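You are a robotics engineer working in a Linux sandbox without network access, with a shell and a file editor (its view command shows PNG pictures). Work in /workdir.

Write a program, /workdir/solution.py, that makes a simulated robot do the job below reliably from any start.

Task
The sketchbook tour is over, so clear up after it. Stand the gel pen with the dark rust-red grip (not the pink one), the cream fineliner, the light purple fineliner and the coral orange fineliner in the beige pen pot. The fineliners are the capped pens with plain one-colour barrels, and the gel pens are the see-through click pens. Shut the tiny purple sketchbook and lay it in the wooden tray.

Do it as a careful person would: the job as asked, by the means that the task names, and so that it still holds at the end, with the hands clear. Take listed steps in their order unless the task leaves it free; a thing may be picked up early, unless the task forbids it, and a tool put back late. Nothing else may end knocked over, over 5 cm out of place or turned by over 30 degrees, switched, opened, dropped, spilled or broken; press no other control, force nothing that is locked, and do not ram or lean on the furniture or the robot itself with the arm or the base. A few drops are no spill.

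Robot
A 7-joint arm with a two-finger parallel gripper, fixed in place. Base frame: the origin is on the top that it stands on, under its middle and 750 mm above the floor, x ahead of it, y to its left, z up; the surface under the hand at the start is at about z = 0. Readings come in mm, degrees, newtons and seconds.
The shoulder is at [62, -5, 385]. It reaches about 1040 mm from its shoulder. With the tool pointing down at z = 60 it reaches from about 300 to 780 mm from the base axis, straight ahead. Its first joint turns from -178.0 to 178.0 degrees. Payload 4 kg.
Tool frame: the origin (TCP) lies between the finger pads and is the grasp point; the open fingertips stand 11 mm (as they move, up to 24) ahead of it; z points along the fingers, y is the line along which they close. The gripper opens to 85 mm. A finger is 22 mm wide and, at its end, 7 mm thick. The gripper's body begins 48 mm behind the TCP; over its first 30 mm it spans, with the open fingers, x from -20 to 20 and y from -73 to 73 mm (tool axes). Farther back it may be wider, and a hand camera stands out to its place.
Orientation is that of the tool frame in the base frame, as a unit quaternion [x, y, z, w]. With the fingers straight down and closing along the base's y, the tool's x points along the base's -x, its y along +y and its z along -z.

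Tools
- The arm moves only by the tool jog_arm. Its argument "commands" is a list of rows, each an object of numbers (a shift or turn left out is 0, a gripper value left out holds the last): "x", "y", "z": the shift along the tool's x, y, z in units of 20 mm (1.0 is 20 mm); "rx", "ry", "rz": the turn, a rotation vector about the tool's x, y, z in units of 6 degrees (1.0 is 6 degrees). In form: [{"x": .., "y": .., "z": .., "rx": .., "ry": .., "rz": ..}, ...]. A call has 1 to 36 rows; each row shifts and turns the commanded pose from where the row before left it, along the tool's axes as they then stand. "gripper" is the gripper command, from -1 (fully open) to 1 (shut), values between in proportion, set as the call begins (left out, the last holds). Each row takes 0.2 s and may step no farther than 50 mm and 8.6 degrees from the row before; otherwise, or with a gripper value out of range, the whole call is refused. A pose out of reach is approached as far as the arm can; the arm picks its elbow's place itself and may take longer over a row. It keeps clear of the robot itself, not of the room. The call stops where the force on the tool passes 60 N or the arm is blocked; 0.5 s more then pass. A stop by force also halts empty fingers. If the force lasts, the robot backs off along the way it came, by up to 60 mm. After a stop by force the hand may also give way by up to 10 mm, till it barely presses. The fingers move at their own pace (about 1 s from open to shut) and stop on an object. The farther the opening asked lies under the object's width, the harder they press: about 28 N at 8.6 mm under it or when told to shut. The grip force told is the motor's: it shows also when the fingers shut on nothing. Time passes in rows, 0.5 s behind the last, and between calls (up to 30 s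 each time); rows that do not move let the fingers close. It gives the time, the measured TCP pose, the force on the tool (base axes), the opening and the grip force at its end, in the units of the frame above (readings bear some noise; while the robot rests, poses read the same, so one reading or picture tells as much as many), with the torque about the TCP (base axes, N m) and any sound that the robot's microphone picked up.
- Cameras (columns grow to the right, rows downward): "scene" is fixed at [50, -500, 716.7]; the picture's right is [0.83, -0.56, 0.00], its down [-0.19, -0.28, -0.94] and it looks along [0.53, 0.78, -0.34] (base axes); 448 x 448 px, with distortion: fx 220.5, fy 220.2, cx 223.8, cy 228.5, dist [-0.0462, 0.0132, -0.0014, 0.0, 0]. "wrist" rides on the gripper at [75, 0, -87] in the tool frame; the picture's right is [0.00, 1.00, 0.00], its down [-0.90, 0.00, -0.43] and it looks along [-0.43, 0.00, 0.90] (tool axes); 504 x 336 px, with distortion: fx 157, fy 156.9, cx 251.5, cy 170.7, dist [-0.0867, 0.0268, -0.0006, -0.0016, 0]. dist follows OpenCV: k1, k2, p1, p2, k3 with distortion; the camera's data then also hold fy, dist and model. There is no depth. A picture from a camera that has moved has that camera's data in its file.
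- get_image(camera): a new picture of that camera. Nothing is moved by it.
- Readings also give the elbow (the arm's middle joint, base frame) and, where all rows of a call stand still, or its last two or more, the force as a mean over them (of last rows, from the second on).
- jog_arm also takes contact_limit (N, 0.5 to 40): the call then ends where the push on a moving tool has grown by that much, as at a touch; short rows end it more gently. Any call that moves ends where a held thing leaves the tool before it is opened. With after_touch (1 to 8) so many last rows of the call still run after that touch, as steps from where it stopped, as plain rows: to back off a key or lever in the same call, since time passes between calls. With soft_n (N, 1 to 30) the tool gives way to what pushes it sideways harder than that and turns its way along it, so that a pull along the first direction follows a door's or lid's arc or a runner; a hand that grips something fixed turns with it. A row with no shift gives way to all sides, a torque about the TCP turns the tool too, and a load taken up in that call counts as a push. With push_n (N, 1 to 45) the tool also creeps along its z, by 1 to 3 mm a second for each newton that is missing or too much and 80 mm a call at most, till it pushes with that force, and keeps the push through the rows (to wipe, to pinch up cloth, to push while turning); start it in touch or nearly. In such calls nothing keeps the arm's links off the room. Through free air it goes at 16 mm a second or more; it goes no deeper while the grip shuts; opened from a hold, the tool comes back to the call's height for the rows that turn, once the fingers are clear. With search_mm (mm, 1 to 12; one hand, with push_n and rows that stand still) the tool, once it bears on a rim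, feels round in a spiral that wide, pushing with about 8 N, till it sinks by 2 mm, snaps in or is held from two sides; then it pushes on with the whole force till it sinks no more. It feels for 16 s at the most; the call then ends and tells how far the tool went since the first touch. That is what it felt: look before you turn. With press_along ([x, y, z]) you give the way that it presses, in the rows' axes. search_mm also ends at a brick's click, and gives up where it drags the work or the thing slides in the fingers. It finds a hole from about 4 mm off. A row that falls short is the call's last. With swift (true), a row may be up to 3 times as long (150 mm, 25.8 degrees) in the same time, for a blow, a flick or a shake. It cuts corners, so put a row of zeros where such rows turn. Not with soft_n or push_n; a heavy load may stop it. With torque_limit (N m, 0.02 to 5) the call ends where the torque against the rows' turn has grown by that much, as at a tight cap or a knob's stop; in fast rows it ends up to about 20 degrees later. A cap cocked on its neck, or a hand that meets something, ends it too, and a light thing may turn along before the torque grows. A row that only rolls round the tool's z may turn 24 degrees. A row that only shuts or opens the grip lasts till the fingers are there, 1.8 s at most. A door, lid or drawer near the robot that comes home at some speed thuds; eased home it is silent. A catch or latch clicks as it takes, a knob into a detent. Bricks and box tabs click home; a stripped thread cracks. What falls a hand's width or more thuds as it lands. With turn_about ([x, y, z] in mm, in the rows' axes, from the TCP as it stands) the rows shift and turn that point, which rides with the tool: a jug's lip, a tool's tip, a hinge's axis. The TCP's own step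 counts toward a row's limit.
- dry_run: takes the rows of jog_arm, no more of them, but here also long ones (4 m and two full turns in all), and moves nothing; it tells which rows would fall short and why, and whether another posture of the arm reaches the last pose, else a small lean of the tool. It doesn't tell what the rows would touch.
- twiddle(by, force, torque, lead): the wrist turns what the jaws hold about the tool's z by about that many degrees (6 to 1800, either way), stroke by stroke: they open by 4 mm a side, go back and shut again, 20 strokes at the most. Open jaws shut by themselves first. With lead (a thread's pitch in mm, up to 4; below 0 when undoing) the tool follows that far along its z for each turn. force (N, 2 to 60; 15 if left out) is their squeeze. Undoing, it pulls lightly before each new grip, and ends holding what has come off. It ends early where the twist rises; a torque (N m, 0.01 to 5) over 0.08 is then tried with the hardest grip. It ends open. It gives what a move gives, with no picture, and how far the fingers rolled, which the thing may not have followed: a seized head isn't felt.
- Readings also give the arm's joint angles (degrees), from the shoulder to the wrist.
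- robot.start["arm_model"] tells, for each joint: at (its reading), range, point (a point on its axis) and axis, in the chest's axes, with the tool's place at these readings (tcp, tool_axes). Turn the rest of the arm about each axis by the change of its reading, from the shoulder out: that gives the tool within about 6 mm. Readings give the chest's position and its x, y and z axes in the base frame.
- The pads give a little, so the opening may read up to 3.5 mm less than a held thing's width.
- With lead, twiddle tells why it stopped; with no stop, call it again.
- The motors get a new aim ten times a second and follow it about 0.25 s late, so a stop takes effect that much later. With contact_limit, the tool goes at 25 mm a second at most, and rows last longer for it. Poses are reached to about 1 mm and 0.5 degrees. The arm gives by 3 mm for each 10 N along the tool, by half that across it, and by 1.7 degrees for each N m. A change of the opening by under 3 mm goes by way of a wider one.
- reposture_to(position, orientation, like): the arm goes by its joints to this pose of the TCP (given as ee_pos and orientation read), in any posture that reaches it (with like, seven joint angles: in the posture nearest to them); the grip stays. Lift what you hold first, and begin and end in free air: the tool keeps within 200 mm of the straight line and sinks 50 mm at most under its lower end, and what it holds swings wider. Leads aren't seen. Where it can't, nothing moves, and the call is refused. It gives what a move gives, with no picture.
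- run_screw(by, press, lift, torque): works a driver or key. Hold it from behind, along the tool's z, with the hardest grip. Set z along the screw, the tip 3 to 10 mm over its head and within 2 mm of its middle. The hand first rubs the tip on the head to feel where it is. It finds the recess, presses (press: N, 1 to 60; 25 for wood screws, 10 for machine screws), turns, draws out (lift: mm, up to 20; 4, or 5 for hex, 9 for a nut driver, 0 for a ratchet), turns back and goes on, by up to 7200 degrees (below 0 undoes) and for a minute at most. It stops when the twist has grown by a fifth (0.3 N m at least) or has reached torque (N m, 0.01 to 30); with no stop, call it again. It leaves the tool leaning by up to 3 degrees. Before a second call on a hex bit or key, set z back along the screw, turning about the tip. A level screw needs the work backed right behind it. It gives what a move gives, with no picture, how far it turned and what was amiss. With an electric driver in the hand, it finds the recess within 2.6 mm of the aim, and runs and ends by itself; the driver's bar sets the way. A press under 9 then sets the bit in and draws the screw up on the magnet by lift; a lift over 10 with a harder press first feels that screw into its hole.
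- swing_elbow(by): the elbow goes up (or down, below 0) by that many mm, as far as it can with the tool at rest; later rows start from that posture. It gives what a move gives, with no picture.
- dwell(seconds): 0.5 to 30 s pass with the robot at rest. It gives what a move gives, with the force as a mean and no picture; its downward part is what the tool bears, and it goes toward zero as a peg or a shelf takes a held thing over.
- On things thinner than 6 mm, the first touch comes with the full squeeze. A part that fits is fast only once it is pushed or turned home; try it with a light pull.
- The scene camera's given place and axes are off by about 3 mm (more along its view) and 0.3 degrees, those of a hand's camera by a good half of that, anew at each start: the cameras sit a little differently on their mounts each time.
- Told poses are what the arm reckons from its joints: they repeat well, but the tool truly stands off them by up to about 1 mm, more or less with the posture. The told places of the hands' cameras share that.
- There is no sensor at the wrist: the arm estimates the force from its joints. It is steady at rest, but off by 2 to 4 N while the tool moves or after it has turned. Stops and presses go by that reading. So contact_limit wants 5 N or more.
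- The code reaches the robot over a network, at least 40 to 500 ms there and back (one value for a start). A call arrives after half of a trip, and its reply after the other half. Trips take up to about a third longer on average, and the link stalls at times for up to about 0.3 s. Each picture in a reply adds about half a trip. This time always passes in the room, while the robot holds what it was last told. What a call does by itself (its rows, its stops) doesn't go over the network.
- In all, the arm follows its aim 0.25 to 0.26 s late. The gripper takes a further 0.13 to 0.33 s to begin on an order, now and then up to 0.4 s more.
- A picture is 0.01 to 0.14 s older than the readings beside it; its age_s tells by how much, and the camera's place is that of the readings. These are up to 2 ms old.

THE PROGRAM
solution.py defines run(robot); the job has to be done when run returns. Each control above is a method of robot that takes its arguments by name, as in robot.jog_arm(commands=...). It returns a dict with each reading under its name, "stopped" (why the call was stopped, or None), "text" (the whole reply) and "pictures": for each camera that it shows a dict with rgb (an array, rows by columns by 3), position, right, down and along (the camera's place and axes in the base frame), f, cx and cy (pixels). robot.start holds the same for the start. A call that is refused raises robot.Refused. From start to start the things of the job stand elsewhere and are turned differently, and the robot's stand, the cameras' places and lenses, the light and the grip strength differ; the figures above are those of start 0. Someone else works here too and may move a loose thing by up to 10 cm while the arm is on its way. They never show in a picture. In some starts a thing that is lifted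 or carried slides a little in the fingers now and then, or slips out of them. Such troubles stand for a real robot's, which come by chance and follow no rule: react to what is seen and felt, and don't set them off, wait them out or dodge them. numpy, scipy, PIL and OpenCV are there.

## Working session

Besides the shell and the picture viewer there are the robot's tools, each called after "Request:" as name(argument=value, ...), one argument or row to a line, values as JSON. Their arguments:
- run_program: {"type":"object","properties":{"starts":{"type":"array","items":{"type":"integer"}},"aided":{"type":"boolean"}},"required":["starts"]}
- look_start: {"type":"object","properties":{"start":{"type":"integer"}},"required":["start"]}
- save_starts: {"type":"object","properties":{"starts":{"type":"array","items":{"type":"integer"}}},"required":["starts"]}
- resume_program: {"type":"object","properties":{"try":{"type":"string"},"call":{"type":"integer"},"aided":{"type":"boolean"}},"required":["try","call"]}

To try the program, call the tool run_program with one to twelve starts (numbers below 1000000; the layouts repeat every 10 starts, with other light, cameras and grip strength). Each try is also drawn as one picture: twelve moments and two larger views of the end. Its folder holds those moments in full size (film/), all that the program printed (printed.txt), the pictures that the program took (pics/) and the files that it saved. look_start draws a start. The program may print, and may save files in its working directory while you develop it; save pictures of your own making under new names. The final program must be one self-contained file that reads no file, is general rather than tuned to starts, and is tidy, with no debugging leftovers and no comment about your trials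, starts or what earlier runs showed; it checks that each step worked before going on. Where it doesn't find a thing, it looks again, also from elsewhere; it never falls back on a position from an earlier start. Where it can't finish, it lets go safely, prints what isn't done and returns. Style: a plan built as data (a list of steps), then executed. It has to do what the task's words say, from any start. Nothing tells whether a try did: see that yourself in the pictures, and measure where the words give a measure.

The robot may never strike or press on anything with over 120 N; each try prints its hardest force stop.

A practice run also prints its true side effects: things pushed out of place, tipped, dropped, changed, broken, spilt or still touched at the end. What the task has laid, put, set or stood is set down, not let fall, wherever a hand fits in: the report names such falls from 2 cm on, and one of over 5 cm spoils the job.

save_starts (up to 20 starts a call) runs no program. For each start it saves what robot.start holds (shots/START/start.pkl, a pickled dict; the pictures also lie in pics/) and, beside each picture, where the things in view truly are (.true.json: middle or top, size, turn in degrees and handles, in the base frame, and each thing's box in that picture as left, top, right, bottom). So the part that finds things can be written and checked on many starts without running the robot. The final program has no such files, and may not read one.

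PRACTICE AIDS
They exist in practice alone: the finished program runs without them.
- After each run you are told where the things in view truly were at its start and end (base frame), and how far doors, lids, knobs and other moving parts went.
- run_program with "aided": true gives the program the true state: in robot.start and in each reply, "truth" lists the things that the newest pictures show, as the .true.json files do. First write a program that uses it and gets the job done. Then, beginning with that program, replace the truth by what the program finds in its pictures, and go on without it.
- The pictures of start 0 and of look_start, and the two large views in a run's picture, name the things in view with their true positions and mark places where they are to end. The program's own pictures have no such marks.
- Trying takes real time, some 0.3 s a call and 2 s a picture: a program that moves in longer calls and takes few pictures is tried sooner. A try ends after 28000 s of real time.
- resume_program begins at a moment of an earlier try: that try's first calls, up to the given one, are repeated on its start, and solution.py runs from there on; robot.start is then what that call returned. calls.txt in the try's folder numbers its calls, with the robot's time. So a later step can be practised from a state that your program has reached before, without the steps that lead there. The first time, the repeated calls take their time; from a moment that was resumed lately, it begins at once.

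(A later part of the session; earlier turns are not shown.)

```bash
cd /workdir && cat src/f_job.py
```

```text
# ---------------------------------------------------------------- ways to handle the things

PEN_LEAN = 21.0
STAND_OFF_PITCH = -55.0  # At this pitch the camera sees the pot beyond the held pen's tip.


def raised(pose, height):
    return Pose(pose.position + height * UP, pose.axes)


def fingertips_at(point, axes, opening):
    """The pose that has the fingertips round the point, with their lowest edge at its height."""
    ahead = axes @ [0, 0, fingertip_reach(opening)]
    return Pose(point - ahead + FINGER_HALF_WIDTH * abs(axes[2, 0]) * UP, axes)


def crowding(view, clutter, point, azimuth, opening):
    """What it costs that other things lie where the fingers come down on both sides of the point."""
    def share(half_width, inner, outer):
        offsets = opening / 2 + np.linspace(inner, outer, 6)
        cells = lattice(np.linspace(-half_width, half_width, 10), np.r_[offsets, -offsets], 5)
        return view.sample(clutter, Sighting(1, point, azimuth).at(cells)[None]).mean()

    return 900 * share(12, 1, 8) + 60 * share(16, 1, 13)


def pen_grasps(pen, found, view):
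    """Ways to take the pen by one end, with the camera towards the other: look, hover, grip."""
    clutter, options = view.clutter(), []
    for end, (overhang, overhang_cost) in product((1, -1), pen.overhangs.items()):
        azimuth = found.azimuth + (0 if end == 1 else 180)
        opening = pen.opening if end == 1 else 22.0
        point = found.at([end * (overhang - pen.length / 2), 0, 0])
        cost = crowding(view, clutter, point, azimuth, opening) + overhang_cost + (0 if end == 1 else pen.flip_cost)
        for pitch in (0, 15, -15, 30):
            grip = fingertips_at(point, tool_axes(azimuth, pitch), opening)
            poses = [viewpoint(grip.axes, found.centre, 195), raised(grip, 24), grip]
            options.append(Option(cost + 4 * abs(pitch), poses, (opening, pen.length - overhang)))
    return options


def cover_strokes(found):
    """Ways to swing the cover shut with the closed fingers: look, hover, get behind it, follow its arc, press."""
    edge = BOOK.cover_point(found.cover, BOOK.cover_width)
    path = [BOOK.cover_point(angle, 27) for angle in (90, 70, 50, 30, 18) if angle < max(found.cover, 30) + 25]
    if found.cover > 75:
        path.insert(0, np.array([min(edge[0], path[0][0]) - 10, 0, np.clip(edge[2] - 8, 1.5, 28)]))
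    path = [at_height(path[0], 62)] + path + [np.array([5, 0, BOOK.thickness])]
    options = []
    for yaw, pitch in product((90, -90, 0, 180), (0, 20, -20, 35, -35)):
        axes = tool_axes(found.azimuth + yaw, pitch)
        corners = lattice((-FINGER_HALF_WIDTH, FINGER_HALF_WIDTH), (-7, 7), fingertip_reach(0)) @ axes.T
        lead = corners @ (heading(found.azimuth) - UP)
        contact = corners[lead > lead.max() - 0.5].mean(axis=0)
        poses = [viewpoint(axes, found.centre, 200)] + [Pose(point - contact, axes) for point in found.at(path)]
        options.append(Option(3 * abs(pitch) * (1 if yaw % 180 else 2) + (0 if yaw % 180 else 10), poses, None))
    return options


def book_grasps(found, view):
    """Ways to take the shut book: look, hover, grip. Head and foot hold best; a squeeze across the spine opens it."""
    clutter, options = view.clutter(), []
    for yaw in (0, 180, 90, -90):
        width = 2 * BOOK.half[0 if yaw % 180 else 1]
        cost = crowding(view, clutter, found.centre, found.azimuth + yaw, width + 10) + (400 if yaw % 180 else 0)
        for pitch in (0, 15, -15, 28):
            grip = fingertips_at(found.centre, tool_axes(found.azimuth + yaw, pitch), width + 10)
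            poses = [viewpoint(grip.axes, found.centre, 190), raised(grip, 45), grip]
            options.append(Option(cost + 12 * abs(pitch), poses, (width, pitch)))
    return options


def tray_drops(found, pitch, width):
    """Ways to lay the book, taken at this pitch, in the tray: look, hover, set down. It is best kept low."""
    options = []
    for along, yaw, tilt in product((0, -22, 22, -42, 42), range(0, 360, 30), (0, 8, -8, 16, -16, 24)):
        axes = tool_axes(found.azimuth + yaw, pitch + tilt)
        down = fingertips_at(found.at([along, 0, TRAY.floor]), axes, width)
        extent = np.abs(heading(yaw)[:2]) @ TRAY.half
        look, hover = viewpoint(axes, found.centre, 2.9 * extent), raised(down, 42)
        poses = [raised(look, max(0.0, hover.position[2] - look.position[2])), hover, down]
        options.append(Option(abs(along) + extent + 6 * abs(tilt), poses, None))
    return options


# ---------------------------------------------------------------- the job

Held = namedtuple("Held", "thing pose opening")
SAFE_HEIGHT = 170.0
ATTEMPTS = 6


class Job:
    def __init__(self, robot):
        self.arm = Arm(robot)
        self.eyes = Eyes(robot, self.arm)
        self.held = None
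        self.failed_grips = []

    def survey(self, thing):
        self.eyes.locate(thing)

    def approach(self, thing, options_for, opening):
        """Finds the thing and hovers over it; gives the chosen option, fitted to the latest sighting."""
        arm, eyes = self.arm, self.eyes
        latest, view = eyes.known[thing] if self.held else None, None
        for _ in range(5):
            found, view = (latest, view) if latest else eyes.locate(thing)
            options = [option._replace(cost=option.cost + 150 * self.failures_at(option.poses[-1]))
                       for option in options_for(found, view)]
            option, joints = arm.choose(options, opening)
            arm.travel(option.poses[0], joints)
            latest = eyes.confirm(thing, view := eyes.look())
            if not latest or apart(latest.centre, found.centre) > 12:
                continue
            if abs(twist := wrapped(latest.azimuth - found.azimuth, 180)) > 10:
                continue
            spin = turn("z", twist)
            poses = [Pose(latest.centre + spin @ (pose.position - found.centre), spin @ pose.axes)
                     for pose in option.poses]
            if not self.held:
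                arm.grip(opening)
            arm.move(poses[1])
            if eyes.stays(thing):
                return option._replace(poses=poses[2:])
            arm.move(option.poses[0])
            if not self.held:
                arm.grip(FULL_OPENING)
            latest = None
        raise Setback(f"the {thing.name} does not stay where it was seen")

    def failures_at(self, grip):
        return sum(apart(grip.position, failed.position) < 10 and abs(grip.axes[:, 1] @ failed.axes[:, 1]) > 0.9
                   for failed in self.failed_grips)

    def pick(self, thing, grip, opening, widths, gap, load):
        """Feels for the surface, shuts the fingers by the gap above it, checks the width and lifts the thing."""
        arm = self.arm
        if abs(arm.opening - opening) > 1.5:
            arm.grip(opening)
        arm.move(raised(grip, 20))
        arm.feel(raised(grip, -8))
        arm.shift((gap + fingertip_reach(np.mean(widths)) - fingertip_reach(opening)) * UP)
        arm.grip(0)
        if not widths[0] < (width := arm.opening) < widths[1]:
            self.failed_grips.append(grip)
            arm.grip(opening)
            raise Setback(f"the fingers shut to {width:.0f} mm, which is not the {thing.name}")
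        self.held, arm.load = Held(thing, arm.pose, opening), load
        self.eyes.load_outline = HAND_WITH_BOOK if thing is BOOK else HAND_WITH_PEN
        arm.shift(15 * UP, step=8)
        arm.shift(60 * UP, step=20)

    def release(self, opening):
        self.arm.grip(opening)
        self.held, self.eyes.load_outline, self.arm.load = None, None, np.zeros((0, 4))

    def take_pen(self, pen):
        """Picks the pen up; gives its free tip and its direction in the tool frame."""
        option = self.approach(pen, lambda found, view: pen_grasps(pen, found, view), pen.opening)
        (grip,), (opening, reach) = option.poses, option.detail
        way = grip.axes.T @ heading(azimuth_of(grip.axes[:, 0]))
        tip = np.array([0, 0, 20.0]) + reach * way
        balls = np.c_[tip - np.array([[0], [30], [60]]) * way, np.full(3, 8.0)]
        self.pick(pen, grip, opening, widths=(5.5, 16.5), gap=1.5, load=balls)
        return tip, way

    def pen_contrast(self, view, tip, way):
        """How plainly the held pen shows near its tip, or as near to it as the picture goes."""
        pose = self.arm.pose
        points = (tip - np.arange(12, 70)[:, None] * way) @ pose.axes.T + pose.position
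        return view.stripe(points[view.project(points)[:, 1] > 4][:7], 9 * pose.axes[:, 1])

    def insertions(self, tip, way, back, aside):
        """Ways to put the held pen in the pot, leaning away from the hand: stand off, above, inside, down.

        Its tip comes down so far back from the pot's middle, towards the hand, and so far aside.
        """
        eyes, pot, options = self.eyes, self.eyes.known[POT], []
        pitch = PEN_LEAN - 90 + np.degrees(np.arctan2(way[2], way[0]))
        path = [[-95, 0, 122], [4 - back, aside, 112], [1 - back, aside, 55], [-back, aside, POT.floor + 3]]
        for azimuth in range(0, 360, 15):
            if eyes.lean is None:
                cost = sum(max(0, 220 - apart(pot.centre + 55 * heading(azimuth), found.centre))
                           for thing, found in eyes.known.items() if thing in (BOOK, TRAY))
            else:
                cost = 4 * abs(wrapped(azimuth - eyes.lean))
            cost += 0 if eyes.on_desk(pot.centre - 140 * heading(azimuth)) else 60
            turns = [tool_axes(azimuth + 180, angle) for angle in (STAND_OFF_PITCH, pitch, pitch, pitch)]
            points = pot._replace(azimuth=azimuth).at(path)
            poses = [Pose(point - axes @ tip, axes) for point, axes in zip(points, turns)]
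            options.append(Option(cost, poses, azimuth))
        return options

    def insert_pen(self, tip, way, lane):
        """Lowers the held pen to the pot's floor, where the pot hides its tip; gives the pose to draw back to."""
        arm, eyes = self.arm, self.eyes
        for spot in ((16, lane), (19, lane), (24, lane / 3), (24, -lane / 3), (19, -lane)):
            option, joints = arm.choose(self.insertions(tip, way, *spot), arm.opening, ignoring=("pot", "pens"))
            stand_off, above, inside, down = option.poses
            arm.travel(stand_off, joints)
            view = eyes.look()
            if self.pen_contrast(view, tip, way) < 0.04:
                raise Setback("the pen has swung round in the fingers")
            if eyes.pot_stays(view):
                eyes.note_pens(option.detail)
                arm.move(above, step=20)
                if not arm.jog([inside], 5, contact_limit=7):
                    arm.feel(down)
                    is_down = arm.pose.position[2] < down.position[2] + 15
                    if is_down and self.pen_contrast(eyes.look(), tip, way) < 0.09:
                        return stand_off
                arm.move(above, step=15)
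                arm.move(stand_off)
            eyes.locate(POT)
        raise Setback("the pen does not go into the pot")

    def stand_pen(self, pen, lane):
        arm, eyes = self.arm, self.eyes
        if POT not in eyes.known:
            eyes.locate(POT)
        try:
            tip, way = self.take_pen(pen)
        except Missing:
            if eyes.in_pot(pen):
                return
            raise
        stand_off = self.insert_pen(tip, way, lane)
        self.release(arm.opening + 12)
        arm.shift(15 * UP - 40 * arm.pose.axes[:, 2], step=15)
        arm.move(stand_off)
        arm.grip(FULL_OPENING)
        if not (pen.stands_in(eyes.known[POT], eyes.look()) or eyes.in_pot(pen)):
            raise Setback(f"the {pen.name} does not show in the pot")

    def shut_book(self):
        arm = self.arm
        behind, *arc, home = self.approach(BOOK, lambda found, view: cover_strokes(found), 0).poses
        if arm.feel(behind) and not BOOK.is_shut(self.eyes.known[BOOK]):
            self.failed_grips.append(home)
            raise Setback("the fingers met something on their way behind the cover")
        arm.jog(arc[:-3], 13)  # Briskly over the top: a slow push there can slide the whole book along.
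        arm.jog(arc[-3:], 2.5, contact_limit=8)
        arm.feel(raised(home, -5))
        gap = arm.pose.position[2] - home.position[2]
        arm.shift(70 * UP, step=15)
        arm.grip(FULL_OPENING)
        if not BOOK.is_shut(self.eyes.locate(BOOK)[0]) or gap > 3:
            raise Setback("the cover is still open")

    def take_book(self):
        """Picks the shut book up; gives its width and the hand's pitch."""
        arm, eyes = self.arm, self.eyes
        if TRAY not in eyes.known:
            eyes.locate(TRAY)
        option = self.approach(BOOK, book_grasps, 2 * BOOK.half[1] + 10)
        if not BOOK.is_shut(eyes.known[BOOK]):
            self.recover()
            self.shut_book()
            raise Setback("the sketchbook had to be shut again")
        (grip,), (width, pitch) = option.poses, option.detail
        # The fingertips brush the desk, so that they catch the back cover too.
        self.pick(BOOK, grip, width + 10, widths=(width - 7, width + 3), gap=-0.3, load=np.array([[0, 0, 10, 28.0]]))
        return width, pitch

    def lay_book(self):
        arm, eyes = self.arm, self.eyes
        width, pitch = self.take_book()
        to_charm = self.held.pose.axes.T @ heading(eyes.known[BOOK].azimuth + BOOK.charm_azimuth)
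        (down,) = self.approach(TRAY, lambda found, view: tray_drops(found, pitch, width), width + 10).poses
        slant = UP + 0.7 * down.axes @ to_charm  # Coming in aslant trails the dangling charm out from under the book.
        arm.move(Pose(down.position + 20 * slant, down.axes), step=10)
        arm.feel(Pose(down.position - 4 * slant, down.axes))
        if arm.pose.position[2] > down.position[2] + 12:
            raise Setback("the sketchbook met something above the tray's floor")
        self.release(width + 10)
        arm.shift(70 * UP, step=15)
        arm.grip(FULL_OPENING)
        eyes.expect(BOOK, down.position, surely=True)
        book, tray = eyes.locate(BOOK)[0], eyes.locate(TRAY)[0]
        if not (BOOK.is_shut(book) and TRAY.holds(tray, book.centre, BOOK.half[0])):
            raise Setback("the sketchbook does not lie shut in the tray")

    def recover(self):
        """Lifts the hand clear and frees it; a thing that it still holds goes back where it was taken from."""
        arm = self.arm
        if self.held:
            arm.grip(0)
            if arm.opening < EMPTY_OPENING:
                self.eyes.expect(self.held.thing, arm.pose.position, surely=False)
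                self.release(20)
        lowest = arm.pose.position[2] + np.min(arm.load[:, :3] @ arm.pose.axes[2], initial=0)
        arm.jog([raised(arm.pose, max(0.0, SAFE_HEIGHT - lowest))])
        if self.held:
            _, pose, opening = self.held
            option, joints = arm.choose([Option(0, [raised(pose, 130), pose], None)], opening)
            arm.travel(option.poses[0], joints)
            arm.feel(pose)
            self.release(opening)
            arm.shift(130 * UP)
        arm.grip(FULL_OPENING)


# ---------------------------------------------------------------- the plan

Step = namedtuple("Step", "aim action arguments")
# Each pen has a lane of its own in the pot: so many mm beside the middle.
PLAN = [
    Step("find the pen pot", Job.survey, (POT,)),
    Step("find the tray", Job.survey, (TRAY,)),
    Step("find the sketchbook", Job.survey, (BOOK,)),
    Step("stand the rust-red gel pen in the pot", Job.stand_pen, (GEL_PEN, -6.5)),
    Step("stand the cream fineliner in the pot", Job.stand_pen, (CREAM_PEN, 6.0)),
    Step("stand the light purple fineliner in the pot", Job.stand_pen, (PURPLE_PEN, -17.0)),
    Step("stand the coral fineliner in the pot", Job.stand_pen, (CORAL_PEN, 17.0)),
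    Step("shut the sketchbook", Job.shut_book, ()),
    Step("lay the sketchbook in the tray", Job.lay_book, ()),
    Step("press its cover home", Job.shut_book, ()),
    Step("take the hand clear", Job.recover, ()),
]


def carry_out(job, step):
    """Tries a step until it works; tells whether it did."""
    for _ in range(ATTEMPTS):
        try:
            if job.held:
                job.recover()
            step.action(job, *step.arguments)
            return True
        except Setback as setback:
            print(f"Setback in '{step.aim}': {setback}")
            with suppress(Setback):
                job.recover()
    return False


def run(robot):
    job = Job(robot)
    undone = [step.aim for step in PLAN if not carry_out(job, step)]
    print("Not done: " + "; ".join(undone) if undone else "All done.")
```

```bash
cd /workdir && cat src/c_view.py src/d_find.py
```

```text
# ---------------------------------------------------------------- pictures

# A colour is soft ranges (none, full, full, none) of hue and saturation in the plane of log(R/G) and
# log(B/G), and of log brightness over the desk's. The blue desk serves as the white balance.
Colour = namedtuple("Colour", "hue saturation brightness")
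DESK_TINT = np.array([-0.34, 0.10, 0.0], np.float32)
COLOURS = {
    "desk": Colour((143, 151, 178, 190), (0.10, 0.17, 0.62, 0.80), (-2.0, -1.6, 1.0, 1.5)),
    "cream": Colour((-140, -118, -72, -55), (0.05, 0.10, 0.42, 0.55), (-1.1, -0.7, 1.0, 1.5)),
    "lilac": Colour((85, 108, 141, 151), (0.10, 0.16, 0.48, 0.62), (-0.9, -0.5, 1.0, 1.5)),
    "coral": Colour((-32, -22, -2, 8), (0.12, 0.30, 0.82, 1.00), (-1.0, -0.6, 1.0, 1.5)),
    "rust": Colour((-38, -29, -8, 0), (0.20, 0.50, 1.80, 2.20), (-1.6, -1.2, 0.3, 0.6)),
    "red": Colour((-42, -30, 14, 30), (0.08, 0.30, 1.80, 2.20), (-1.6, -1.2, 1.0, 1.5)),
    "wood": Colour((-84, -74, -48, -38), (0.28, 0.42, 1.10, 1.40), (-1.8, -1.3, 1.0, 1.5)),
    "beige": Colour((-150, -110, -52, -30), (0.01, 0.04, 0.38, 0.50), (-1.3, -0.9, 1.0, 1.5)),
    "plum": Colour((15, 38, 92, 122), (0.08, 0.15, 0.55, 0.75), (-2.8, -2.4, -0.5, -0.2)),
    "white": Colour(None, (-1, 0, 0.11, 0.20), (-0.65, -0.35, 1.5, 2.0)),
    "dark": Colour(None, (-1, 0, 3.0, 4.0), (-9, -8, -0.5, 0.05)),
}
# Parts of the wrist picture that the hand hides: their left halves, as (column, row).
OPEN_HAND = np.array([[252, 264], [208, 264], [196, 274], [188, 254], [201, 214], [199, 189], [176, 191],
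                      [132, 232], [100, 234], [0, 322], [0, 336], [252, 336]])
WORKING_HAND = np.array([[252, 178], [184, 180], [132, 228], [100, 234], [0, 322], [0, 336], [252, 336]])
HAND_WITH_PEN = np.vstack([[[252, 0], [237, 0], [241, 178]], WORKING_HAND[1:]])
HAND_WITH_BOOK = np.vstack([[[252, 155], [205, 155]], WORKING_HAND[1:]])
# Edges of an open finger and of the palm in the tool frame, as (start, end, offset to the free side).
HAND_EDGES = [([7, 42.5, 9.5], [-7, 42.5, 9.5], [0, -0.8, 0]), ([-9.5, 42.5, 4], [-9.5, 42.5, -22], [0, -0.8, 0]),
              ([9.7, 43, 9.5], [9.7, 47, 9.5], [0.7, 0, 0.4]), ([7.5, 10.5, -48], [7.5, 14.5, -48], [0.4, 0, 0.4])]


class View:
    """A picture with its camera."""

    def __init__(self, picture, correction=0.0, hidden=None):
        self.rgb = picture["rgb"].astype(np.float32)
        self.eye = np.array(picture["position"], float) + correction
        self.axes = np.array([picture["right"], picture["down"], picture["along"]], float)
        self.focal = np.array([picture["f"], picture.get("fy", picture["f"])], float)
        self.middle = np.array([picture["cx"], picture["cy"]], float)
        self.lens = np.array(picture.get("dist", np.zeros(5)), float)
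        self.seen = np.ones(self.rgb.shape[:2], np.float32)
        if hidden is not None:
            for outline in (hidden, hidden * [-1, 1] + [self.rgb.shape[1] - 1, 0]):
                cv2.fillPoly(self.seen, [outline.astype(np.int32)], 0)
        unclipped = np.interp(cv2.GaussianBlur(self.rgb, (0, 0), 0.6), [0, 245, 255], [10, 255, 295])
        red, green, blue = np.moveaxis(np.log(unclipped).astype(np.float32), -1, 0)
        self.tone = np.dstack([red - green, blue - green, np.max([red, green, blue], axis=0)])
        bluish = np.all((self.tone > [-0.7, 0.0, 4.0]) & (self.tone < [-0.2, 0.3, 9.0]), axis=-1)
        self.tone -= np.median(self.tone[bluish], axis=0) - DESK_TINT if bluish.sum() > 500 else [0, 0, 5.0]
        self.maps = {}

    def shows(self, name):
        """How much each pixel is of the named colour, from 0 to 1; "not ..." gives the opposite."""
        if name not in self.maps:
            colour = COLOURS[name.removeprefix("not ")]
            warm, cool, brightness = np.moveaxis(self.tone, -1, 0)
            share = (np.interp(np.hypot(warm, cool), colour.saturation, [0, 1, 1, 0])
                     * np.interp(brightness, colour.brightness, [0, 1, 1, 0]))
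            if colour.hue:
                hue = (np.degrees(np.arctan2(cool, warm)) - colour.hue[0]) % 360 + colour.hue[0]
                share *= np.interp(hue, colour.hue, [0, 1, 1, 0])
            self.maps[name] = ((1 - share if name.startswith("not ") else share) * self.seen).astype(np.float32)
        return self.maps[name]

    def clutter(self):
        """Where something lies on the desk: other colours, and the desk's own where it is lighter than round about."""
        grey = self.rgb.mean(axis=2).astype(np.uint8)
        return np.maximum(self.shows("not desk"), grey > 1.25 * cv2.medianBlur(grey, 41)).astype(np.float32)

    def project(self, points):
        """Pixels (column, row) of points; those behind the camera fall far outside the picture."""
        local = (np.asarray(points, float) - self.eye) @ self.axes.T
        depth = np.maximum(local[..., 2], 1e-3)
        x, y = np.clip(local[..., 0] / depth, -5, 5), np.clip(local[..., 1] / depth, -5, 5)
        k1, k2, p1, p2, k3 = self.lens
        r2 = x * x + y * y
        gain = 1 + r2 * (k1 + r2 * (k2 + r2 * k3))
        bent = np.stack([x * gain + 2 * p1 * x * y + p2 * (r2 + 2 * x * x),
                         y * gain + p1 * (r2 + 2 * y * y) + 2 * p2 * x * y], -1)
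        return bent * self.focal + self.middle

    def sample(self, image, points):
        """An image's values where the points (an array of rows of points) appear; 0 outside it."""
        pixels = self.project(points).astype(np.float32)
        return cv2.remap(image, pixels[..., 0], pixels[..., 1], cv2.INTER_LINEAR)

    def share(self, colour, points, least_in_view=1 / 3):
        """For each row of points, the colour's share of those in view; it falls where too few of them are."""
        seen = self.sample(self.seen, points).mean(axis=1)
        return self.sample(self.shows(colour), points).mean(axis=1) / np.maximum(seen, least_in_view)

    def stripe(self, points, aside):
        """How much a line of points stands out from what lies to both sides of it."""
        left, middle, right = self.sample(self.tone, np.array([points - aside, points, points + aside]))
        return float(np.linalg.norm((middle - np.median([left, middle, right], axis=0)) * [1, 1, 0.5], axis=1).mean())

    def ground(self, mask, z):
        """The points at height z, within the arm's surroundings, that the mask's pixels show."""
        pixels = np.argwhere(mask)[:, None, ::-1].astype(float)
        if not len(pixels):
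            return np.zeros((0, 3))
        matrix = np.array([[self.focal[0], 0, self.middle[0]], [0, self.focal[1], self.middle[1]], [0, 0, 1]])
        rays = np.c_[cv2.undistortPoints(pixels, matrix, self.lens)[:, 0], np.ones(len(pixels))] @ self.axes
        rays = rays[rays[:, 2] < -0.05]
        points = self.eye + rays * ((z - self.eye[2]) / rays[:, 2:])
        return points[np.hypot(points[:, 0], points[:, 1]) < 1400]


def lattice(xs, ys, z):
    return np.array([[x, y, z] for x in xs for y in ys], float)


def ring(radius, z, count=24):
    return radius * heading(np.arange(count) * 360 / count) + z * UP


def placed(points, places):
    """A thing's own points for each of its places (x, y, azimuth)."""
    places = np.atleast_2d(places)
    along, across = heading(places[:, 2])[:, None], heading(places[:, 2] + 90)[:, None]
    return (places * [1, 1, 0])[:, None] + points[:, :1] * along + points[:, 1:2] * across + points[:, 2:] * UP


def climb(score, start, steps, rounds=5):
    """Pattern search for the highest score; score takes rows of parameters."""
    moves = np.array(list(product(*[(0, -1, 1) if step else (0,) for step in steps]))) * steps
    best, top = np.array(start, float), 0.0
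    for scale in 0.5 ** np.arange(rounds):
        for _ in range(12):
            scores = score(best + scale * moves)
            best, top = best + scale * moves[scores.argmax()], float(scores.max())
            if scores.argmax() == 0:
                break
    return best, top


def straddle(edges, count=10):
    """Points on the one and on the other side of straight edges, each given as (start, end, offset)."""
    return [np.vstack([np.linspace(start, end, count) + side * np.array(offset) for start, end, offset in edges])
            for side in (-1, 1)]


def mount_error(shots):
    """Where the wrist camera truly sits, less where it is told to (tool axes), from the open hand's outline.

    shots: (picture, pose) pairs, taken with the fingers fully open.
    """
    sides = [np.vstack([points, points * [1, -1, 1]]) for points in straddle(HAND_EDGES)]
    views = [(View(picture), pose) for picture, pose in shots]

    def contrast(errors):
        total = 0.0
        for view, pose in views:
            dark, light = (view.sample(view.rgb, (points - errors[:, None]) @ pose.axes.T + pose.position)
                           for points in sides)
            total = total + (light - dark).mean(axis=(1, 2))
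        return total

    starts = np.array(list(product((-2.0, 0.0, 2.0), repeat=3)))
    return climb(contrast, starts[contrast(starts).argmax()], [1, 1, 1])[0]


# ---------------------------------------------------------------- finding things

class Sighting(namedtuple("Sighting", "score centre azimuth cover", defaults=[0.0])):
    """Where a thing was seen. The centre lies on what the thing rests on."""

    def at(self, points):
        """Where points of the thing's own frame are."""
        return self.centre + np.asarray(points, float) @ turn("z", self.azimuth).T


NOTHING = Sighting(0.0, np.zeros(3), 0.0)
CELL = 8.0
GRID = np.dstack(np.meshgrid(np.arange(-1200, 1200, CELL), np.arange(-1200, 1200, CELL), [0.0]))


def seeds(view, colour, z, spacing, allowed, most=400):
    """Places, some spacing apart, where the colour shows most."""
    points = view.ground(view.shows(colour) > 0.25, z)
    points = points[allowed(points)][:30000]
    if not len(points):
        return points
    points = points[np.argsort(-view.sample(cv2.blur(view.shows(colour), (3, 3)), points[None])[0])]
    first = np.unique(np.round(points[:, :2] / spacing), axis=0, return_index=True)[1]
    return points[np.sort(first)][:most]


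class Pattern:
    """A thing that is known by patches of colour: pairs of a colour and points in the thing's own frame."""
    look_height = 200.0
    sure = 0.6
    least_in_view = 1.0

    def __init__(self, name, patches, spacing, azimuths):
        self.name, self.patches, self.spacing, self.azimuths = name, patches, spacing, azimuths

    def score(self, view, places):
        shares = [view.share(colour, placed(points, places), self.least_in_view) for colour, points in self.patches]
        return np.prod(np.array(shares) * 0.98 + 0.02, axis=0) ** (2 / len(shares))

    def find(self, view, allowed):
        colour, points = self.patches[0]
        key = points.mean(axis=0)
        spots = seeds(view, colour, key[2], self.spacing, allowed)
        if not len(spots):
            return NOTHING
        places = np.array([np.c_[(spots - key[0] * heading(azimuth))[:, :2], np.full(len(spots), azimuth)]
                           for azimuth in self.azimuths])
        scores = np.array([self.score(view, row) for row in places]).ravel()
        steps = [self.spacing, self.spacing, 4 if len(self.azimuths) > 1 else 0]
        place, score = max((climb(lambda rows: self.score(view, rows), start, steps)
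                            for start in places.reshape(-1, 3)[np.argsort(-scores)[:4]]), key=lambda fit: fit[1])
        return Sighting(score, at_height(place, 0), place[2])


class Pen(Pattern):
    """A pen that lies on the desk. Its own x runs along it, from its middle to the end that goes in first.

    marks: (colour, from, to) along it; trace: the colour that shows its line; steps: where its colour changes.
    """
    sure = 0.8
    radius = 5.0

    def __init__(self, name, length, marks, trace, steps, opening, overhangs, flip_cost):
        self.length, self.trace = length, trace
        self.opening, self.overhangs, self.flip_cost = opening, overhangs, flip_cost
        key, z = marks[0][0], self.radius
        patches = [(colour, lattice(np.linspace(first, last, 10), (-1.5, 0, 1.5), z)) for colour, first, last in marks]
        span = np.concatenate([np.linspace(first, last, 8) for colour, first, last in marks if colour == key])
        patches += [("not " + key, lattice(span, [side], z)) for side in (-9, 9)]
        super().__init__(name, patches, 5.0, np.arange(0, 360, 6.0))
        self.steps = straddle([([x, -2, z], [x, 2, z], [1.5, 0, 0]) for x in steps], 4)
        self.plain = all(colour == key for colour, _, _ in marks)
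        self.body = np.vstack([lattice(np.linspace(first, last, 10), [0], z)
                               for colour, first, last in marks if not colour.startswith("not ")])

    def find(self, view, allowed):
        found = super().find(view, allowed)
        return self.refine(view, found) if found.score > 0.3 else found

    def refine(self, view, found):
        """Centres the sighting on the pen's colour across it, and on its steps of colour along it."""
        along, across = np.arange(4 - self.length / 2, self.length / 2 - 3), np.arange(-9, 9.1, 0.5)
        place = np.r_[found.centre[:2], found.azimuth]
        for _ in range(2):
            points = placed(lattice(along, across, self.radius), place).reshape(len(along), -1, 3)
            share = view.sample(view.shows(self.trace), points)
            width = share.sum(axis=1) / 2
            good = width > 4
            if good.sum() < 30:
                return found
            if self.plain:
                good &= width < np.median(width[good]) + 1.2
            slope, offset = np.polyfit(along[good], (share @ across / 2)[good] / width[good], 1)
            place += np.r_[offset * heading(place[2] + 90)[:2], np.degrees(np.arctan(slope))]
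        places = place + np.arange(-10, 10.5, 0.5)[:, None] * heading(place[2])
        one, other = (placed(points, places) for points in self.steps)
        contrast = np.sqrt(np.linalg.norm(view.sample(view.rgb, one) - view.sample(view.rgb, other), axis=-1))
        place = places[(contrast * (view.sample(view.seen, one) * view.sample(view.seen, other) > 0.99)).sum(1).argmax()]
        cap_behind = self.plain and width[:32].mean() > width[-32:].mean()
        return Sighting(found.score, at_height(place, 0), place[2] + 180 * cap_behind)

    def stands_in(self, pot, view):
        return self.standing(pot, view) > 0.55

    def standing(self, pot, view):
        """How well the view shows this pen sticking out of the pot, from 0 to 1."""
        feet, props = (np.array(points) for points in zip(*product(ring(27, POT.floor, 16), ring(29, POT.height, 60))))
        ways = (props - feet) / np.linalg.norm(props - feet, axis=1, keepdims=True)
        heights = np.linspace(100 if self.plain else self.length - 18, self.length - 4, 8)
        points = pot.centre + feet[:, None] + heights[:, None] * ways[:, None]
        aside = np.cross(ways, points[:, -1] - view.eye)
        aside = (2 * aside / np.linalg.norm(aside, axis=1, keepdims=True))[:, None]
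        return float(view.sample(view.shows(self.trace), np.hstack([points - aside, points + aside])).mean(axis=1).max())


def fineliner(name, colour):
    cuts = np.linspace(-73, 73, 4)
    return Pen(name, 150.0, [(colour, first, last) for first, last in zip(cuts, cuts[1:])], colour, (-75, 75),
               opening=17.0, overhangs={30: 0, 22: 8, 15: 15, 38: 10, 46: 30}, flip_cost=60)


def gel_pen(name, colour):
    """Known by its rubber grip, its see-through barrel and its button."""
    return Pen(name, 142.0, [(colour, 22, 60), ("not red", -42, -16), ("red", -69, -52)], "red", (-71, -49, 63),
               opening=21.0, overhangs={28: 0, 34: 5, 40: 30}, flip_cost=150)


class Tray(Pattern):
    look_height = 290.0
    least_in_view = 0.6
    half = np.array([100.0, 55.0])
    floor = 5.0
    rim = 18.0
    trace = "wood"

    def __init__(self):
        def border(x, y):
            return np.vstack([lattice(np.linspace(-x, x, 14), (-y, y), self.rim),
                              lattice((-x, x), np.linspace(-y, y, 10), self.rim)])

        self.body = lattice(np.linspace(-85, 85, 9), np.linspace(-40, 40, 5), self.floor)
        super().__init__("wooden tray",
                         [("wood", self.body),
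                          ("wood", np.vstack([border(*self.half - gap) for gap in (2, 6)])),
                          ("not wood", np.vstack([border(*self.half + gap) for gap in (3, 8, 16)]))],
                         12.0, np.arange(0, 180, 10.0))

    def holds(self, found, point, margin=0.0):
        return bool(np.all(np.abs((point - found.centre) @ turn("z", found.azimuth))[:2] < self.half - margin))


class LampFoot(Pattern):
    sure = 0.7

    def __init__(self):
        super().__init__("lamp", [("white", np.vstack([ring(25, 15), ring(50, 15)])), ("white", ring(68, 15)),
                                  ("desk", ring(92, 8, 30)[:17])], 25.0, np.arange(0, 360, 30.0))


class Pot:
    name = "pen pot"
    look_height = 265.0
    sure = 0.64
    radius = 39.0
    height = 88.0
    floor = 7.0
    trace = "not desk"
    body = np.vstack([ring(30, z) for z in (20, 35, 50)])

    def outline(self, view, places, gap):
        """Points that lie by the gap outside the pot's silhouette: on the rim, the foot and both flanks."""
        around, feet = ring(1.0, 0.0, 36), (places * [1, 1, 0])[:, None]
        to_eye = (view.eye - feet) * [1, 1, 0]
        on_rim = (to_eye * around).sum(axis=-1, keepdims=True) < self.radius
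        grazing = np.arccos(self.radius / np.maximum(np.linalg.norm(to_eye, axis=-1), self.radius))
        flanks = heading(np.degrees(np.arctan2(to_eye[..., 1], to_eye[..., 0]) + grazing * np.tile([-1, 1], 6)))
        return feet + np.hstack([(self.radius + gap) * around + on_rim * self.height * UP,
                                 (self.radius + gap) * flanks + np.linspace(20, 80, 12)[:, None] * UP])

    def stands_free(self, view, places):
        return np.sqrt(view.share("desk", self.outline(view, places, 6)))

    def score(self, view, places):
        share = view.share
        hollow = placed(np.vstack([ring(10, self.height, 6), ring(22, self.height, 12)]), places)
        rim = share("beige", placed(ring(35.5, self.height), places))
        shade = np.minimum(1, 0.1 + 3 * share("dark", hollow))
        wall = np.minimum(1, share("not desk", self.outline(view, places, -4)) / 0.75)  # Its foot mirrors the desk.
        return np.sqrt(rim * shade) * share("not desk", hollow) * wall * self.stands_free(view, places)

    def rim_fit(self, view, places):
        """High where the light rim stands out from the wall inside it, and the pot from the desk round it."""
        def step(one, other, channel, low, high):
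            seen = view.sample(view.seen, one) * view.sample(view.seen, other) > 0.99
            rise = (view.sample(view.tone, one) - view.sample(view.tone, other))[..., channel]
            return (np.clip(rise, low, high) * seen).mean(axis=1)

        inner, top, outer = (placed(ring(radius, self.height, 72), places) for radius in (32.5, 37, 41.5))
        return (step(top, inner, 2, -0.1, 0.3) + step(top, outer, 2, -0.1, 0.2)
                + step(self.outline(view, places, -1.5), self.outline(view, places, 1.5), 0, 0, 0.4))

    def find(self, view, allowed):
        covered = view.sample(1 - view.shows("desk"), GRID + self.height * UP) > 0.5
        places = GRID[covered][allowed(GRID[covered])][:30000]
        if not len(places):
            return NOTHING
        place, score = climb(lambda rows: self.score(view, rows), places[self.score(view, places).argmax()], [4, 4, 0])
        score *= self.stands_free(view, place[None])[0]
        near = place + lattice(range(-5, 6), range(-5, 6), 0)
        place = climb(lambda rows: self.rim_fit(view, rows), near[self.rim_fit(view, near).argmax()], [0.5, 0.5, 0])[0]
        return Sighting(score, at_height(place, 0), 0.0)


class Book:
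    """The sketchbook. Its own x runs from the spine to the fore-edge; cover is the angle that it is open by."""
    name = "tiny sketchbook"
    look_height = 175.0
    sure = 0.78
    half = np.array([19.0, 26.5])
    thickness = 10.0
    cover_width = 35.0
    charm_azimuth = -126.0
    hinge = np.array([-16.0, 0.0, 5.0])
    patch = np.arange(-70.0, 70.0)
    trace = "not desk"
    body = lattice(np.linspace(-13, 13, 4), np.linspace(-20, 20, 6), thickness)

    @staticmethod
    def is_shut(found):
        return found.cover < 15

    def cover_point(self, angle, out, side=0.0, over=0.0):
        """A point of the cover, so far out from the hinge and so far over its outer face."""
        return self.hinge + turn("y", -angle) @ [out, side, self.thickness - self.hinge[2] + over]

    def draw(self, view, origin, fit):
        """The plum and the white that the book would show on the level patch round the origin."""
        x, y = self.half
        corners = np.array([[-1, -1], [1, -1], [1, 1], [-1, 1]])
        back = np.c_[corners * self.half, np.full(4, 1.0)]
        page = np.c_[corners * [16.5, 24.0], np.full(4, self.thickness - 1)]
        cover = np.array([self.cover_point(fit[3], u * x - self.hinge[0], v * y) for u, v in corners])
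        points = placed(np.vstack([back, page, cover]), fit[:3])[0] + (origin[2] - self.thickness) * UP
        points = view.eye + (points - view.eye) * ((origin[2] - view.eye[2]) / (points[:, 2:] - view.eye[2]))
        cells = np.round(((points - origin)[:, :2] - self.patch[0] + 1 / 3) * 3 * 16).astype(np.int32)
        drawing = np.zeros((3 * len(self.patch), 3 * len(self.patch), 2), np.uint8)
        for polygon, paint in ((cv2.convexHull(cells[:8]), (255, 0)), (cells[4:8], (0, 255)), (cells[8:], (255, 0))):
            cv2.fillConvexPoly(drawing, polygon, paint, shift=4)
        return cv2.resize(drawing, None, fx=1 / 3, fy=1 / 3, interpolation=cv2.INTER_AREA) / np.float32(255)

    def find(self, view, allowed, level=0.0):
        plum = cv2.morphologyEx((view.shows("plum") > 0.4).astype(np.uint8), cv2.MORPH_OPEN, np.ones((2, 2), np.uint8))
        labels, count = ndimage.label(plum, np.ones((3, 3)))
        sizes = ndimage.sum(view.shows("plum"), labels, np.arange(1, count + 1))
        blobs = (view.ground(labels == index + 1, level + self.thickness) for index in np.argsort(-sizes)[:25])
        middles = [blob.mean(axis=0) for blob in blobs if len(blob) > 5 and allowed(blob).mean() > 0.5]
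        return max((self.fit(view, middle) for middle in middles[:3]), key=lambda found: found.score, default=NOTHING)

    def fit(self, view, origin):
        cells = origin + np.dstack(np.meshgrid(self.patch, self.patch, [0.0]))
        shown = np.dstack([view.sample(view.shows(colour), cells) for colour in ("plum", "white")])
        plum = ndimage.binary_opening(shown[..., 0] > 0.3, iterations=2)
        plum = ndimage.binary_propagation(plum & (np.linalg.norm(cells - origin, axis=-1) < 12), mask=plum)
        if not plum.any():
            return NOTHING
        off_cover = ndimage.distance_transform_edt(~plum)
        book = ndimage.binary_propagation(off_cover < 4, mask=(off_cover < 4) | (shown[..., 1] > 0.3) & (off_cover < 38))
        shown = cv2.GaussianBlur(shown * np.dstack([ndimage.binary_dilation(book, iterations=5), book]), (0, 0), 2)
        seen = view.sample(view.seen, cells)[..., None]

        def overlap(fit):
            drawn = cv2.GaussianBlur(seen * self.draw(view, origin, np.r_[fit[:3], np.clip(fit[3], 0, 180)]), (0, 0), 2)
            common = (drawn * shown).sum()
            return common / (((drawn - shown) ** 2).sum() + common + 1)

        starts = []
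        for azimuth, cover in product(range(0, 360, 20), (0, 60, 115, 170)):
            weights = self.draw(view, origin, np.r_[origin[:2], azimuth, cover])[..., :1] + 1e-9
            drift = (cells * weights).sum(axis=(0, 1)) / weights.sum() - origin
            starts.append(np.r_[(origin - drift)[:2], azimuth, cover])
        starts.sort(key=overlap, reverse=True)
        chosen = starts[:3] + [next(start for start in starts[3:] if start[3] == cover) for cover in (0, 115)]
        best = min((minimize(lambda fit: -overlap(fit), start, method="Nelder-Mead",
                             options={"initial_simplex": start + np.vstack([np.zeros(4), np.diag([5, 5, 10, 20])]),
                                      "xatol": 0.2, "fatol": 1e-3}) for start in chosen), key=lambda result: result.fun)
        return Sighting(-best.fun, at_height(best.x, origin[2] - self.thickness), best.x[2],
                        float(np.clip(best.x[3], 0, 180)))


GEL_PEN = gel_pen("rust-red gel pen", "rust")
CREAM_PEN = fineliner("cream fineliner", "cream")
PURPLE_PEN = fineliner("light purple fineliner", "lilac")
CORAL_PEN = fineliner("coral fineliner", "coral")
POT, TRAY, BOOK, LAMP = Pot(), Tray(), Book(), LampFoot()
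```

```bash
cd /workdir && cat src/e_eyes.py; ls runs | tail -8; grep -h -B1 -A1 pen_contrast runs/019*/log.txt | head -60
```

```text
# ---------------------------------------------------------------- looking about

CAMERA = np.array([75.0, 0.0, -88.0])
SURVEY_HEIGHT = 360.0
WALL_STRIP = 105.0  # Along the desk's far edge there may be a wall, and tall things in front of it.


def viewpoint(axes, target, distance, off_axis=-3.0):
    """The pose with these axes from which the wrist camera sees the target, clear of the fingers."""
    return Pose(target - axes @ (CAMERA + distance * turn("y", off_axis)[:, 2]), axes)


def within(centre, radius):
    return lambda points: np.linalg.norm((points - centre)[..., :2], axis=-1) < radius


class Eyes:
    """Takes pictures, searches for things and remembers where they were last seen."""

    def __init__(self, robot, arm):
        self.robot, self.arm = robot, arm
        self.hand_shots, self.mount = [], np.zeros(3)
        self.load_outline, self.lean = None, None
        self.desk_seen = np.zeros(GRID.shape[:2], bool)
        self.desk = np.ones(GRID.shape[:2], np.uint8)
        self.known, self.wide_views = {}, []
        pictures = robot.start["pictures"]
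        self.take_in(View(pictures["scene"]))
        self.take_in(self.wrist_view(pictures["wrist"]))

    def wrist_view(self, picture):
        is_open = self.arm.opening > FULL_OPENING - 1
        if is_open and len(self.hand_shots) < 8:
            self.hand_shots.append((picture, self.arm.pose))
            self.mount = mount_error(self.hand_shots)
        hidden = OPEN_HAND if is_open else WORKING_HAND if self.load_outline is None else self.load_outline
        return View(picture, self.arm.pose.axes @ self.mount, hidden)

    def look(self):
        return self.wrist_view(self.robot.get_image(camera="wrist")["pictures"]["wrist"])

    def on_desk(self, points):
        cells = np.clip(np.round((points - GRID[0, 0]) / CELL), 0, len(GRID) - 1).astype(int)
        return self.desk[cells[..., 1], cells[..., 0]] > 0

    def take_in(self, view):
        """Learns from a wide view how far the desk goes and where the tall things stand."""
        self.wide_views.append((view, {}))
        self.desk_seen |= ndimage.binary_opening(view.sample(view.shows("desk"), GRID) > 0.6, iterations=4)
        if self.desk_seen.any():
            hull = cv2.convexHull(cv2.findNonZero(self.desk_seen.astype(np.uint8)))
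            self.desk = cv2.fillConvexPoly(np.zeros_like(self.desk), hull, 1)
            self.note_wall(*cv2.minAreaRect(hull))
        lamp = LAMP.find(view, self.on_desk) if self.known.get(LAMP, NOTHING).score < 0.95 else NOTHING
        if lamp.score > max(LAMP.sure, self.known.get(LAMP, NOTHING).score):
            self.note(LAMP, lamp)
        if POT in self.known:
            pot = POT.find(view, within(self.known[POT].centre, 130))
            if pot.score > POT.sure and apart(pot.centre, self.known[POT].centre) > 25:
                self.note(POT, pot)
        return view

    def note_wall(self, middle, size, angle):
        """Keeps the arm off the far long side of the desk, which is given as a rectangle of cells."""
        middle = GRID[0, 0] + CELL * at_height(middle, 0)
        inward = heading(angle + (90 if size[0] > size[1] else 0))
        inward *= np.copysign(1, inward @ (self.arm.model.base - middle))
        self.arm.wall = Wall(middle + (WALL_STRIP - CELL * min(size) / 2) * inward, inward)

    def note(self, thing, found):
        self.known[thing] = found
        if thing is LAMP:
            self.arm.obstacles.update(post=Column(found.centre, 60, 0, 520), shade=Column(found.centre, 190, 390, 520))
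        if thing is POT:
            self.arm.obstacles["pot"] = Column(found.centre, POT.radius, 0, POT.height)
            if self.lean is not None:
                self.note_pens(self.lean)
        return found

    def note_pens(self, lean):
        """Keeps the arm clear of pens that lean out of the pot towards this azimuth."""
        self.lean = lean
        self.arm.obstacles["pens"] = Column(self.known[POT].centre + 28 * heading(lean), 40, POT.height, 150)

    def expect(self, thing, point, surely):
        """Makes the next search for the thing begin under this point: from near by if sure, else from high up."""
        self.known[thing] = self.known[thing]._replace(score=float(surely), centre=at_height(point, 0))

    def look_at(self, target, height):
        bearing = azimuth_of(target - self.arm.model.base)
        options = []
        for pitch, yaw, off_axis, higher in product((0, 15, 30, 45), (0, -45, 45, -90, 90), (-3, 10), (0, 60)):
            axes, distance = tool_axes(bearing + yaw, pitch), (height + higher) / np.cos(np.radians(pitch + off_axis))
            for aside in (-75, 75) if self.load_outline is HAND_WITH_PEN else (0,):
                options.append(Option(2 * (pitch + abs(off_axis)) + 0.1 * abs(yaw) + higher,
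                                      [viewpoint(axes, target + aside * axes[:, 1], distance, off_axis)], None))
        option, joints = self.arm.choose(options, self.arm.opening)
        self.arm.travel(option.poses[0], joints)
        return self.take_in(self.look())

    def find(self, thing, view, allowed=None):
        found = thing.find(view, allowed or self.on_desk)
        if thing is not BOOK:
            return found
        if TRAY in self.known and TRAY.holds(self.known[TRAY], found.centre):
            found = BOOK.find(view, within(found.centre, 60), TRAY.floor)
        if BOOK in self.known and BOOK.is_shut(found):  # Shut, it looks the same either way round.
            before = self.known[BOOK].azimuth
            found = found._replace(azimuth=before + wrapped(found.azimuth - before, 180))
        return found

    def leads(self, thing):
        """What the latest wide views suggest, the likeliest first."""
        for view, results in self.wide_views[-6:]:
            if thing not in results:
                results[thing] = self.find(thing, view)
        leads = [results[thing] for _, results in self.wide_views[-6:] if results[thing].score > 0.45]
        return sorted(leads, key=lambda lead: -lead.score)

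    def spots(self, first):
        """Places to look at from high up: the given ones, then all of the desk that is within reach."""
        cells = GRID[::8, ::8][self.desk[::8, ::8] > 0]
        cells = cells[within(self.arm.model.base, 1000)(cells) & ~within(self.arm.model.base, 330)(cells)]
        middle = first[0] if first else cells.mean(axis=0)
        visited = []
        for spot in first + sorted(cells, key=lambda cell: apart(cell, middle)):
            if all(apart(spot, other) > 190 for other in visited):
                visited.append(spot)
        return visited

    def close_look(self, thing, lead):
        """Follows a lead from near by; gives the sighting and the view, or None."""
        for _ in range(3):
            view = self.look_at(lead.at(thing.body.mean(axis=0)), thing.look_height)
            found = self.find(thing, view)
            pens_hide_it = thing is POT and self.lean is not None and apart(found.centre, self.known[POT].centre) < 130
            sure = thing.sure * (0.7 if pens_hide_it else 1.0)
            if found.score < 0.8 * sure:
                break
            if apart(found.centre, lead.centre) < 60:
                return (self.note(thing, found), view) if found.score >= sure else None
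            lead = found
        return None

    def locate(self, thing):
        """Finds the thing afresh: where it was last, where wide views hint at it, or anywhere on the desk."""
        last = self.known.get(thing) or next((lead for lead in self.leads(thing) if lead.score > 0.85), None)
        with suppress(OutOfReach):
            if last and last.score and (result := self.close_look(thing, last)):
                return result
        self.take_in(View(self.robot.get_image(camera="scene")["pictures"]["scene"]))
        for spot in self.spots([lead.centre for lead in [last] + self.leads(thing) if lead]):
            with suppress(OutOfReach):
                lead = self.find(thing, self.look_at(spot, SURVEY_HEIGHT))
                if lead.score > 0.85 * thing.sure and (result := self.close_look(thing, lead)):
                    return result
        raise Missing(f"the {thing.name} is nowhere to be seen")

    def confirm(self, thing, view):
        """The thing as this view shows it, not far from where it was; else None."""
        found = self.find(thing, view, within(self.known[thing].centre, 130))
        return self.note(thing, found) if found.score >= thing.sure else None

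    def stays(self, thing):
        """Whether the thing is still in its place, as far as that shows from right above it."""
        view, points = self.look(), self.known[thing].at(thing.body)[None]
        return view.sample(view.seen, points).mean() < 1 / 3 or view.share(thing.trace, points)[0] > 0.7

    def pot_stays(self, view):
        """Whether a view from the side shows the pot in its place."""
        last = self.known[POT]
        found = self.find(POT, view, within(last.centre, 130))
        return found.score > 0.15 and apart(found.centre, last.centre) < 20

    def in_pot(self, pen):
        pot, view = self.locate(POT)
        return pen.stands_in(pot, view)


018_start104
018_start107
018_start108
019_start101
019_start102
019_start105
019_start106
019_start107
  shot 14 wrist
    pen_contrast 1.141 0.0s
    find pen pot 0.78 [582.6 597.3   0. ] az 0.0 c 0 0.0s
--
  shot 15 wrist
    pen_contrast 0.000 0.0s
  jog {'gripper': 0.39} 114.6 [587.5, 593.1, 113.8] F [0.6, 0.8, 0.5] w 26.5 q [76 91 18 48 84 62 40]  
--
  shot 22 wrist
    pen_contrast 0.141 0.0s
    find pen pot 0.92 [581.9 598.1   0. ] az 0.0 c 0 0.0s
--
  shot 23 wrist
    pen_contrast 0.003 0.0s
  jog {'gripper': 0.5} 165.9 [592.5, 604.1, 130.1] F [-2.1, -1.3, -2.5] w 21.1 q [72 81 12 51 77 54 54]  
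--
  shot 35 wrist
    pen_contrast 0.182 0.0s
    find pen pot 0.94 [582.8 597.8   0. ] az 0.0 c 0 0.0s
--
  shot 37 wrist
    pen_contrast 0.419 0.0s
    find pen pot 0.96 [582.9 597.7   0. ] az 0.0 c 0 0.0s
--
  shot 38 wrist
    pen_contrast 0.000 0.0s
  jog {'gripper': 0.5} 245.7 [594.1, 582.1, 143.6] F [-0.9, -0.7, -1.3] w 21.1 q [73 78 13 58 79 52 50]  
--
  shot 48 wrist
    pen_contrast 0.711 0.0s
    find pen pot 0.85 [582.7 597.8   0. ] az 0.0 c 0 0.0s
--
  shot 49 wrist
    pen_contrast 0.007 0.0s
  jog {'gripper': 0.5} 319.0 [592.6, 616.4, 128.2] F [-1.1, -1.6, 0.9] w 21.1 q [72 83 11 46 75 56 57]  
--
  shot 8 wrist
    pen_contrast 1.127 0.0s
    find pen pot 0.62 [521.8 628.8   0. ] az 0.0 c 0 0.1s
--
  shot 9 wrist
    pen_contrast 0.004 0.0s
  jog {'gripper': 0.4} 57.9 [527.1, 637.0, 124.7] F [-1.0, 1.4, -0.2] w 25.5 q [ 32  75 -10  71  77 -46 147]  
--
  shot 14 wrist
    pen_contrast 0.091 0.0s
    find pen pot 0.62 [521.8 628.7   0. ] az 0.0 c 0 0.1s
--
  shot 15 wrist
    pen_contrast 0.001 0.0s
  jog {'gripper': 0.5} 108.3 [514.4, 639.3, 130.0] F [1.8, 1.2, 2.2] w 21.1 q [ 32  74 -10  73  75 -46 150]  
--
  shot 23 wrist
    pen_contrast 0.262 0.0s
    find pen pot 0.40 [521.7 628.9   0. ] az 0.0 c 0 0.1s
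--
  shot 26 wrist
    pen_contrast 0.390 0.0s
    find pen pot 0.64 [521.8 628.5   0. ] az 0.0 c 0 0.0s
--
```

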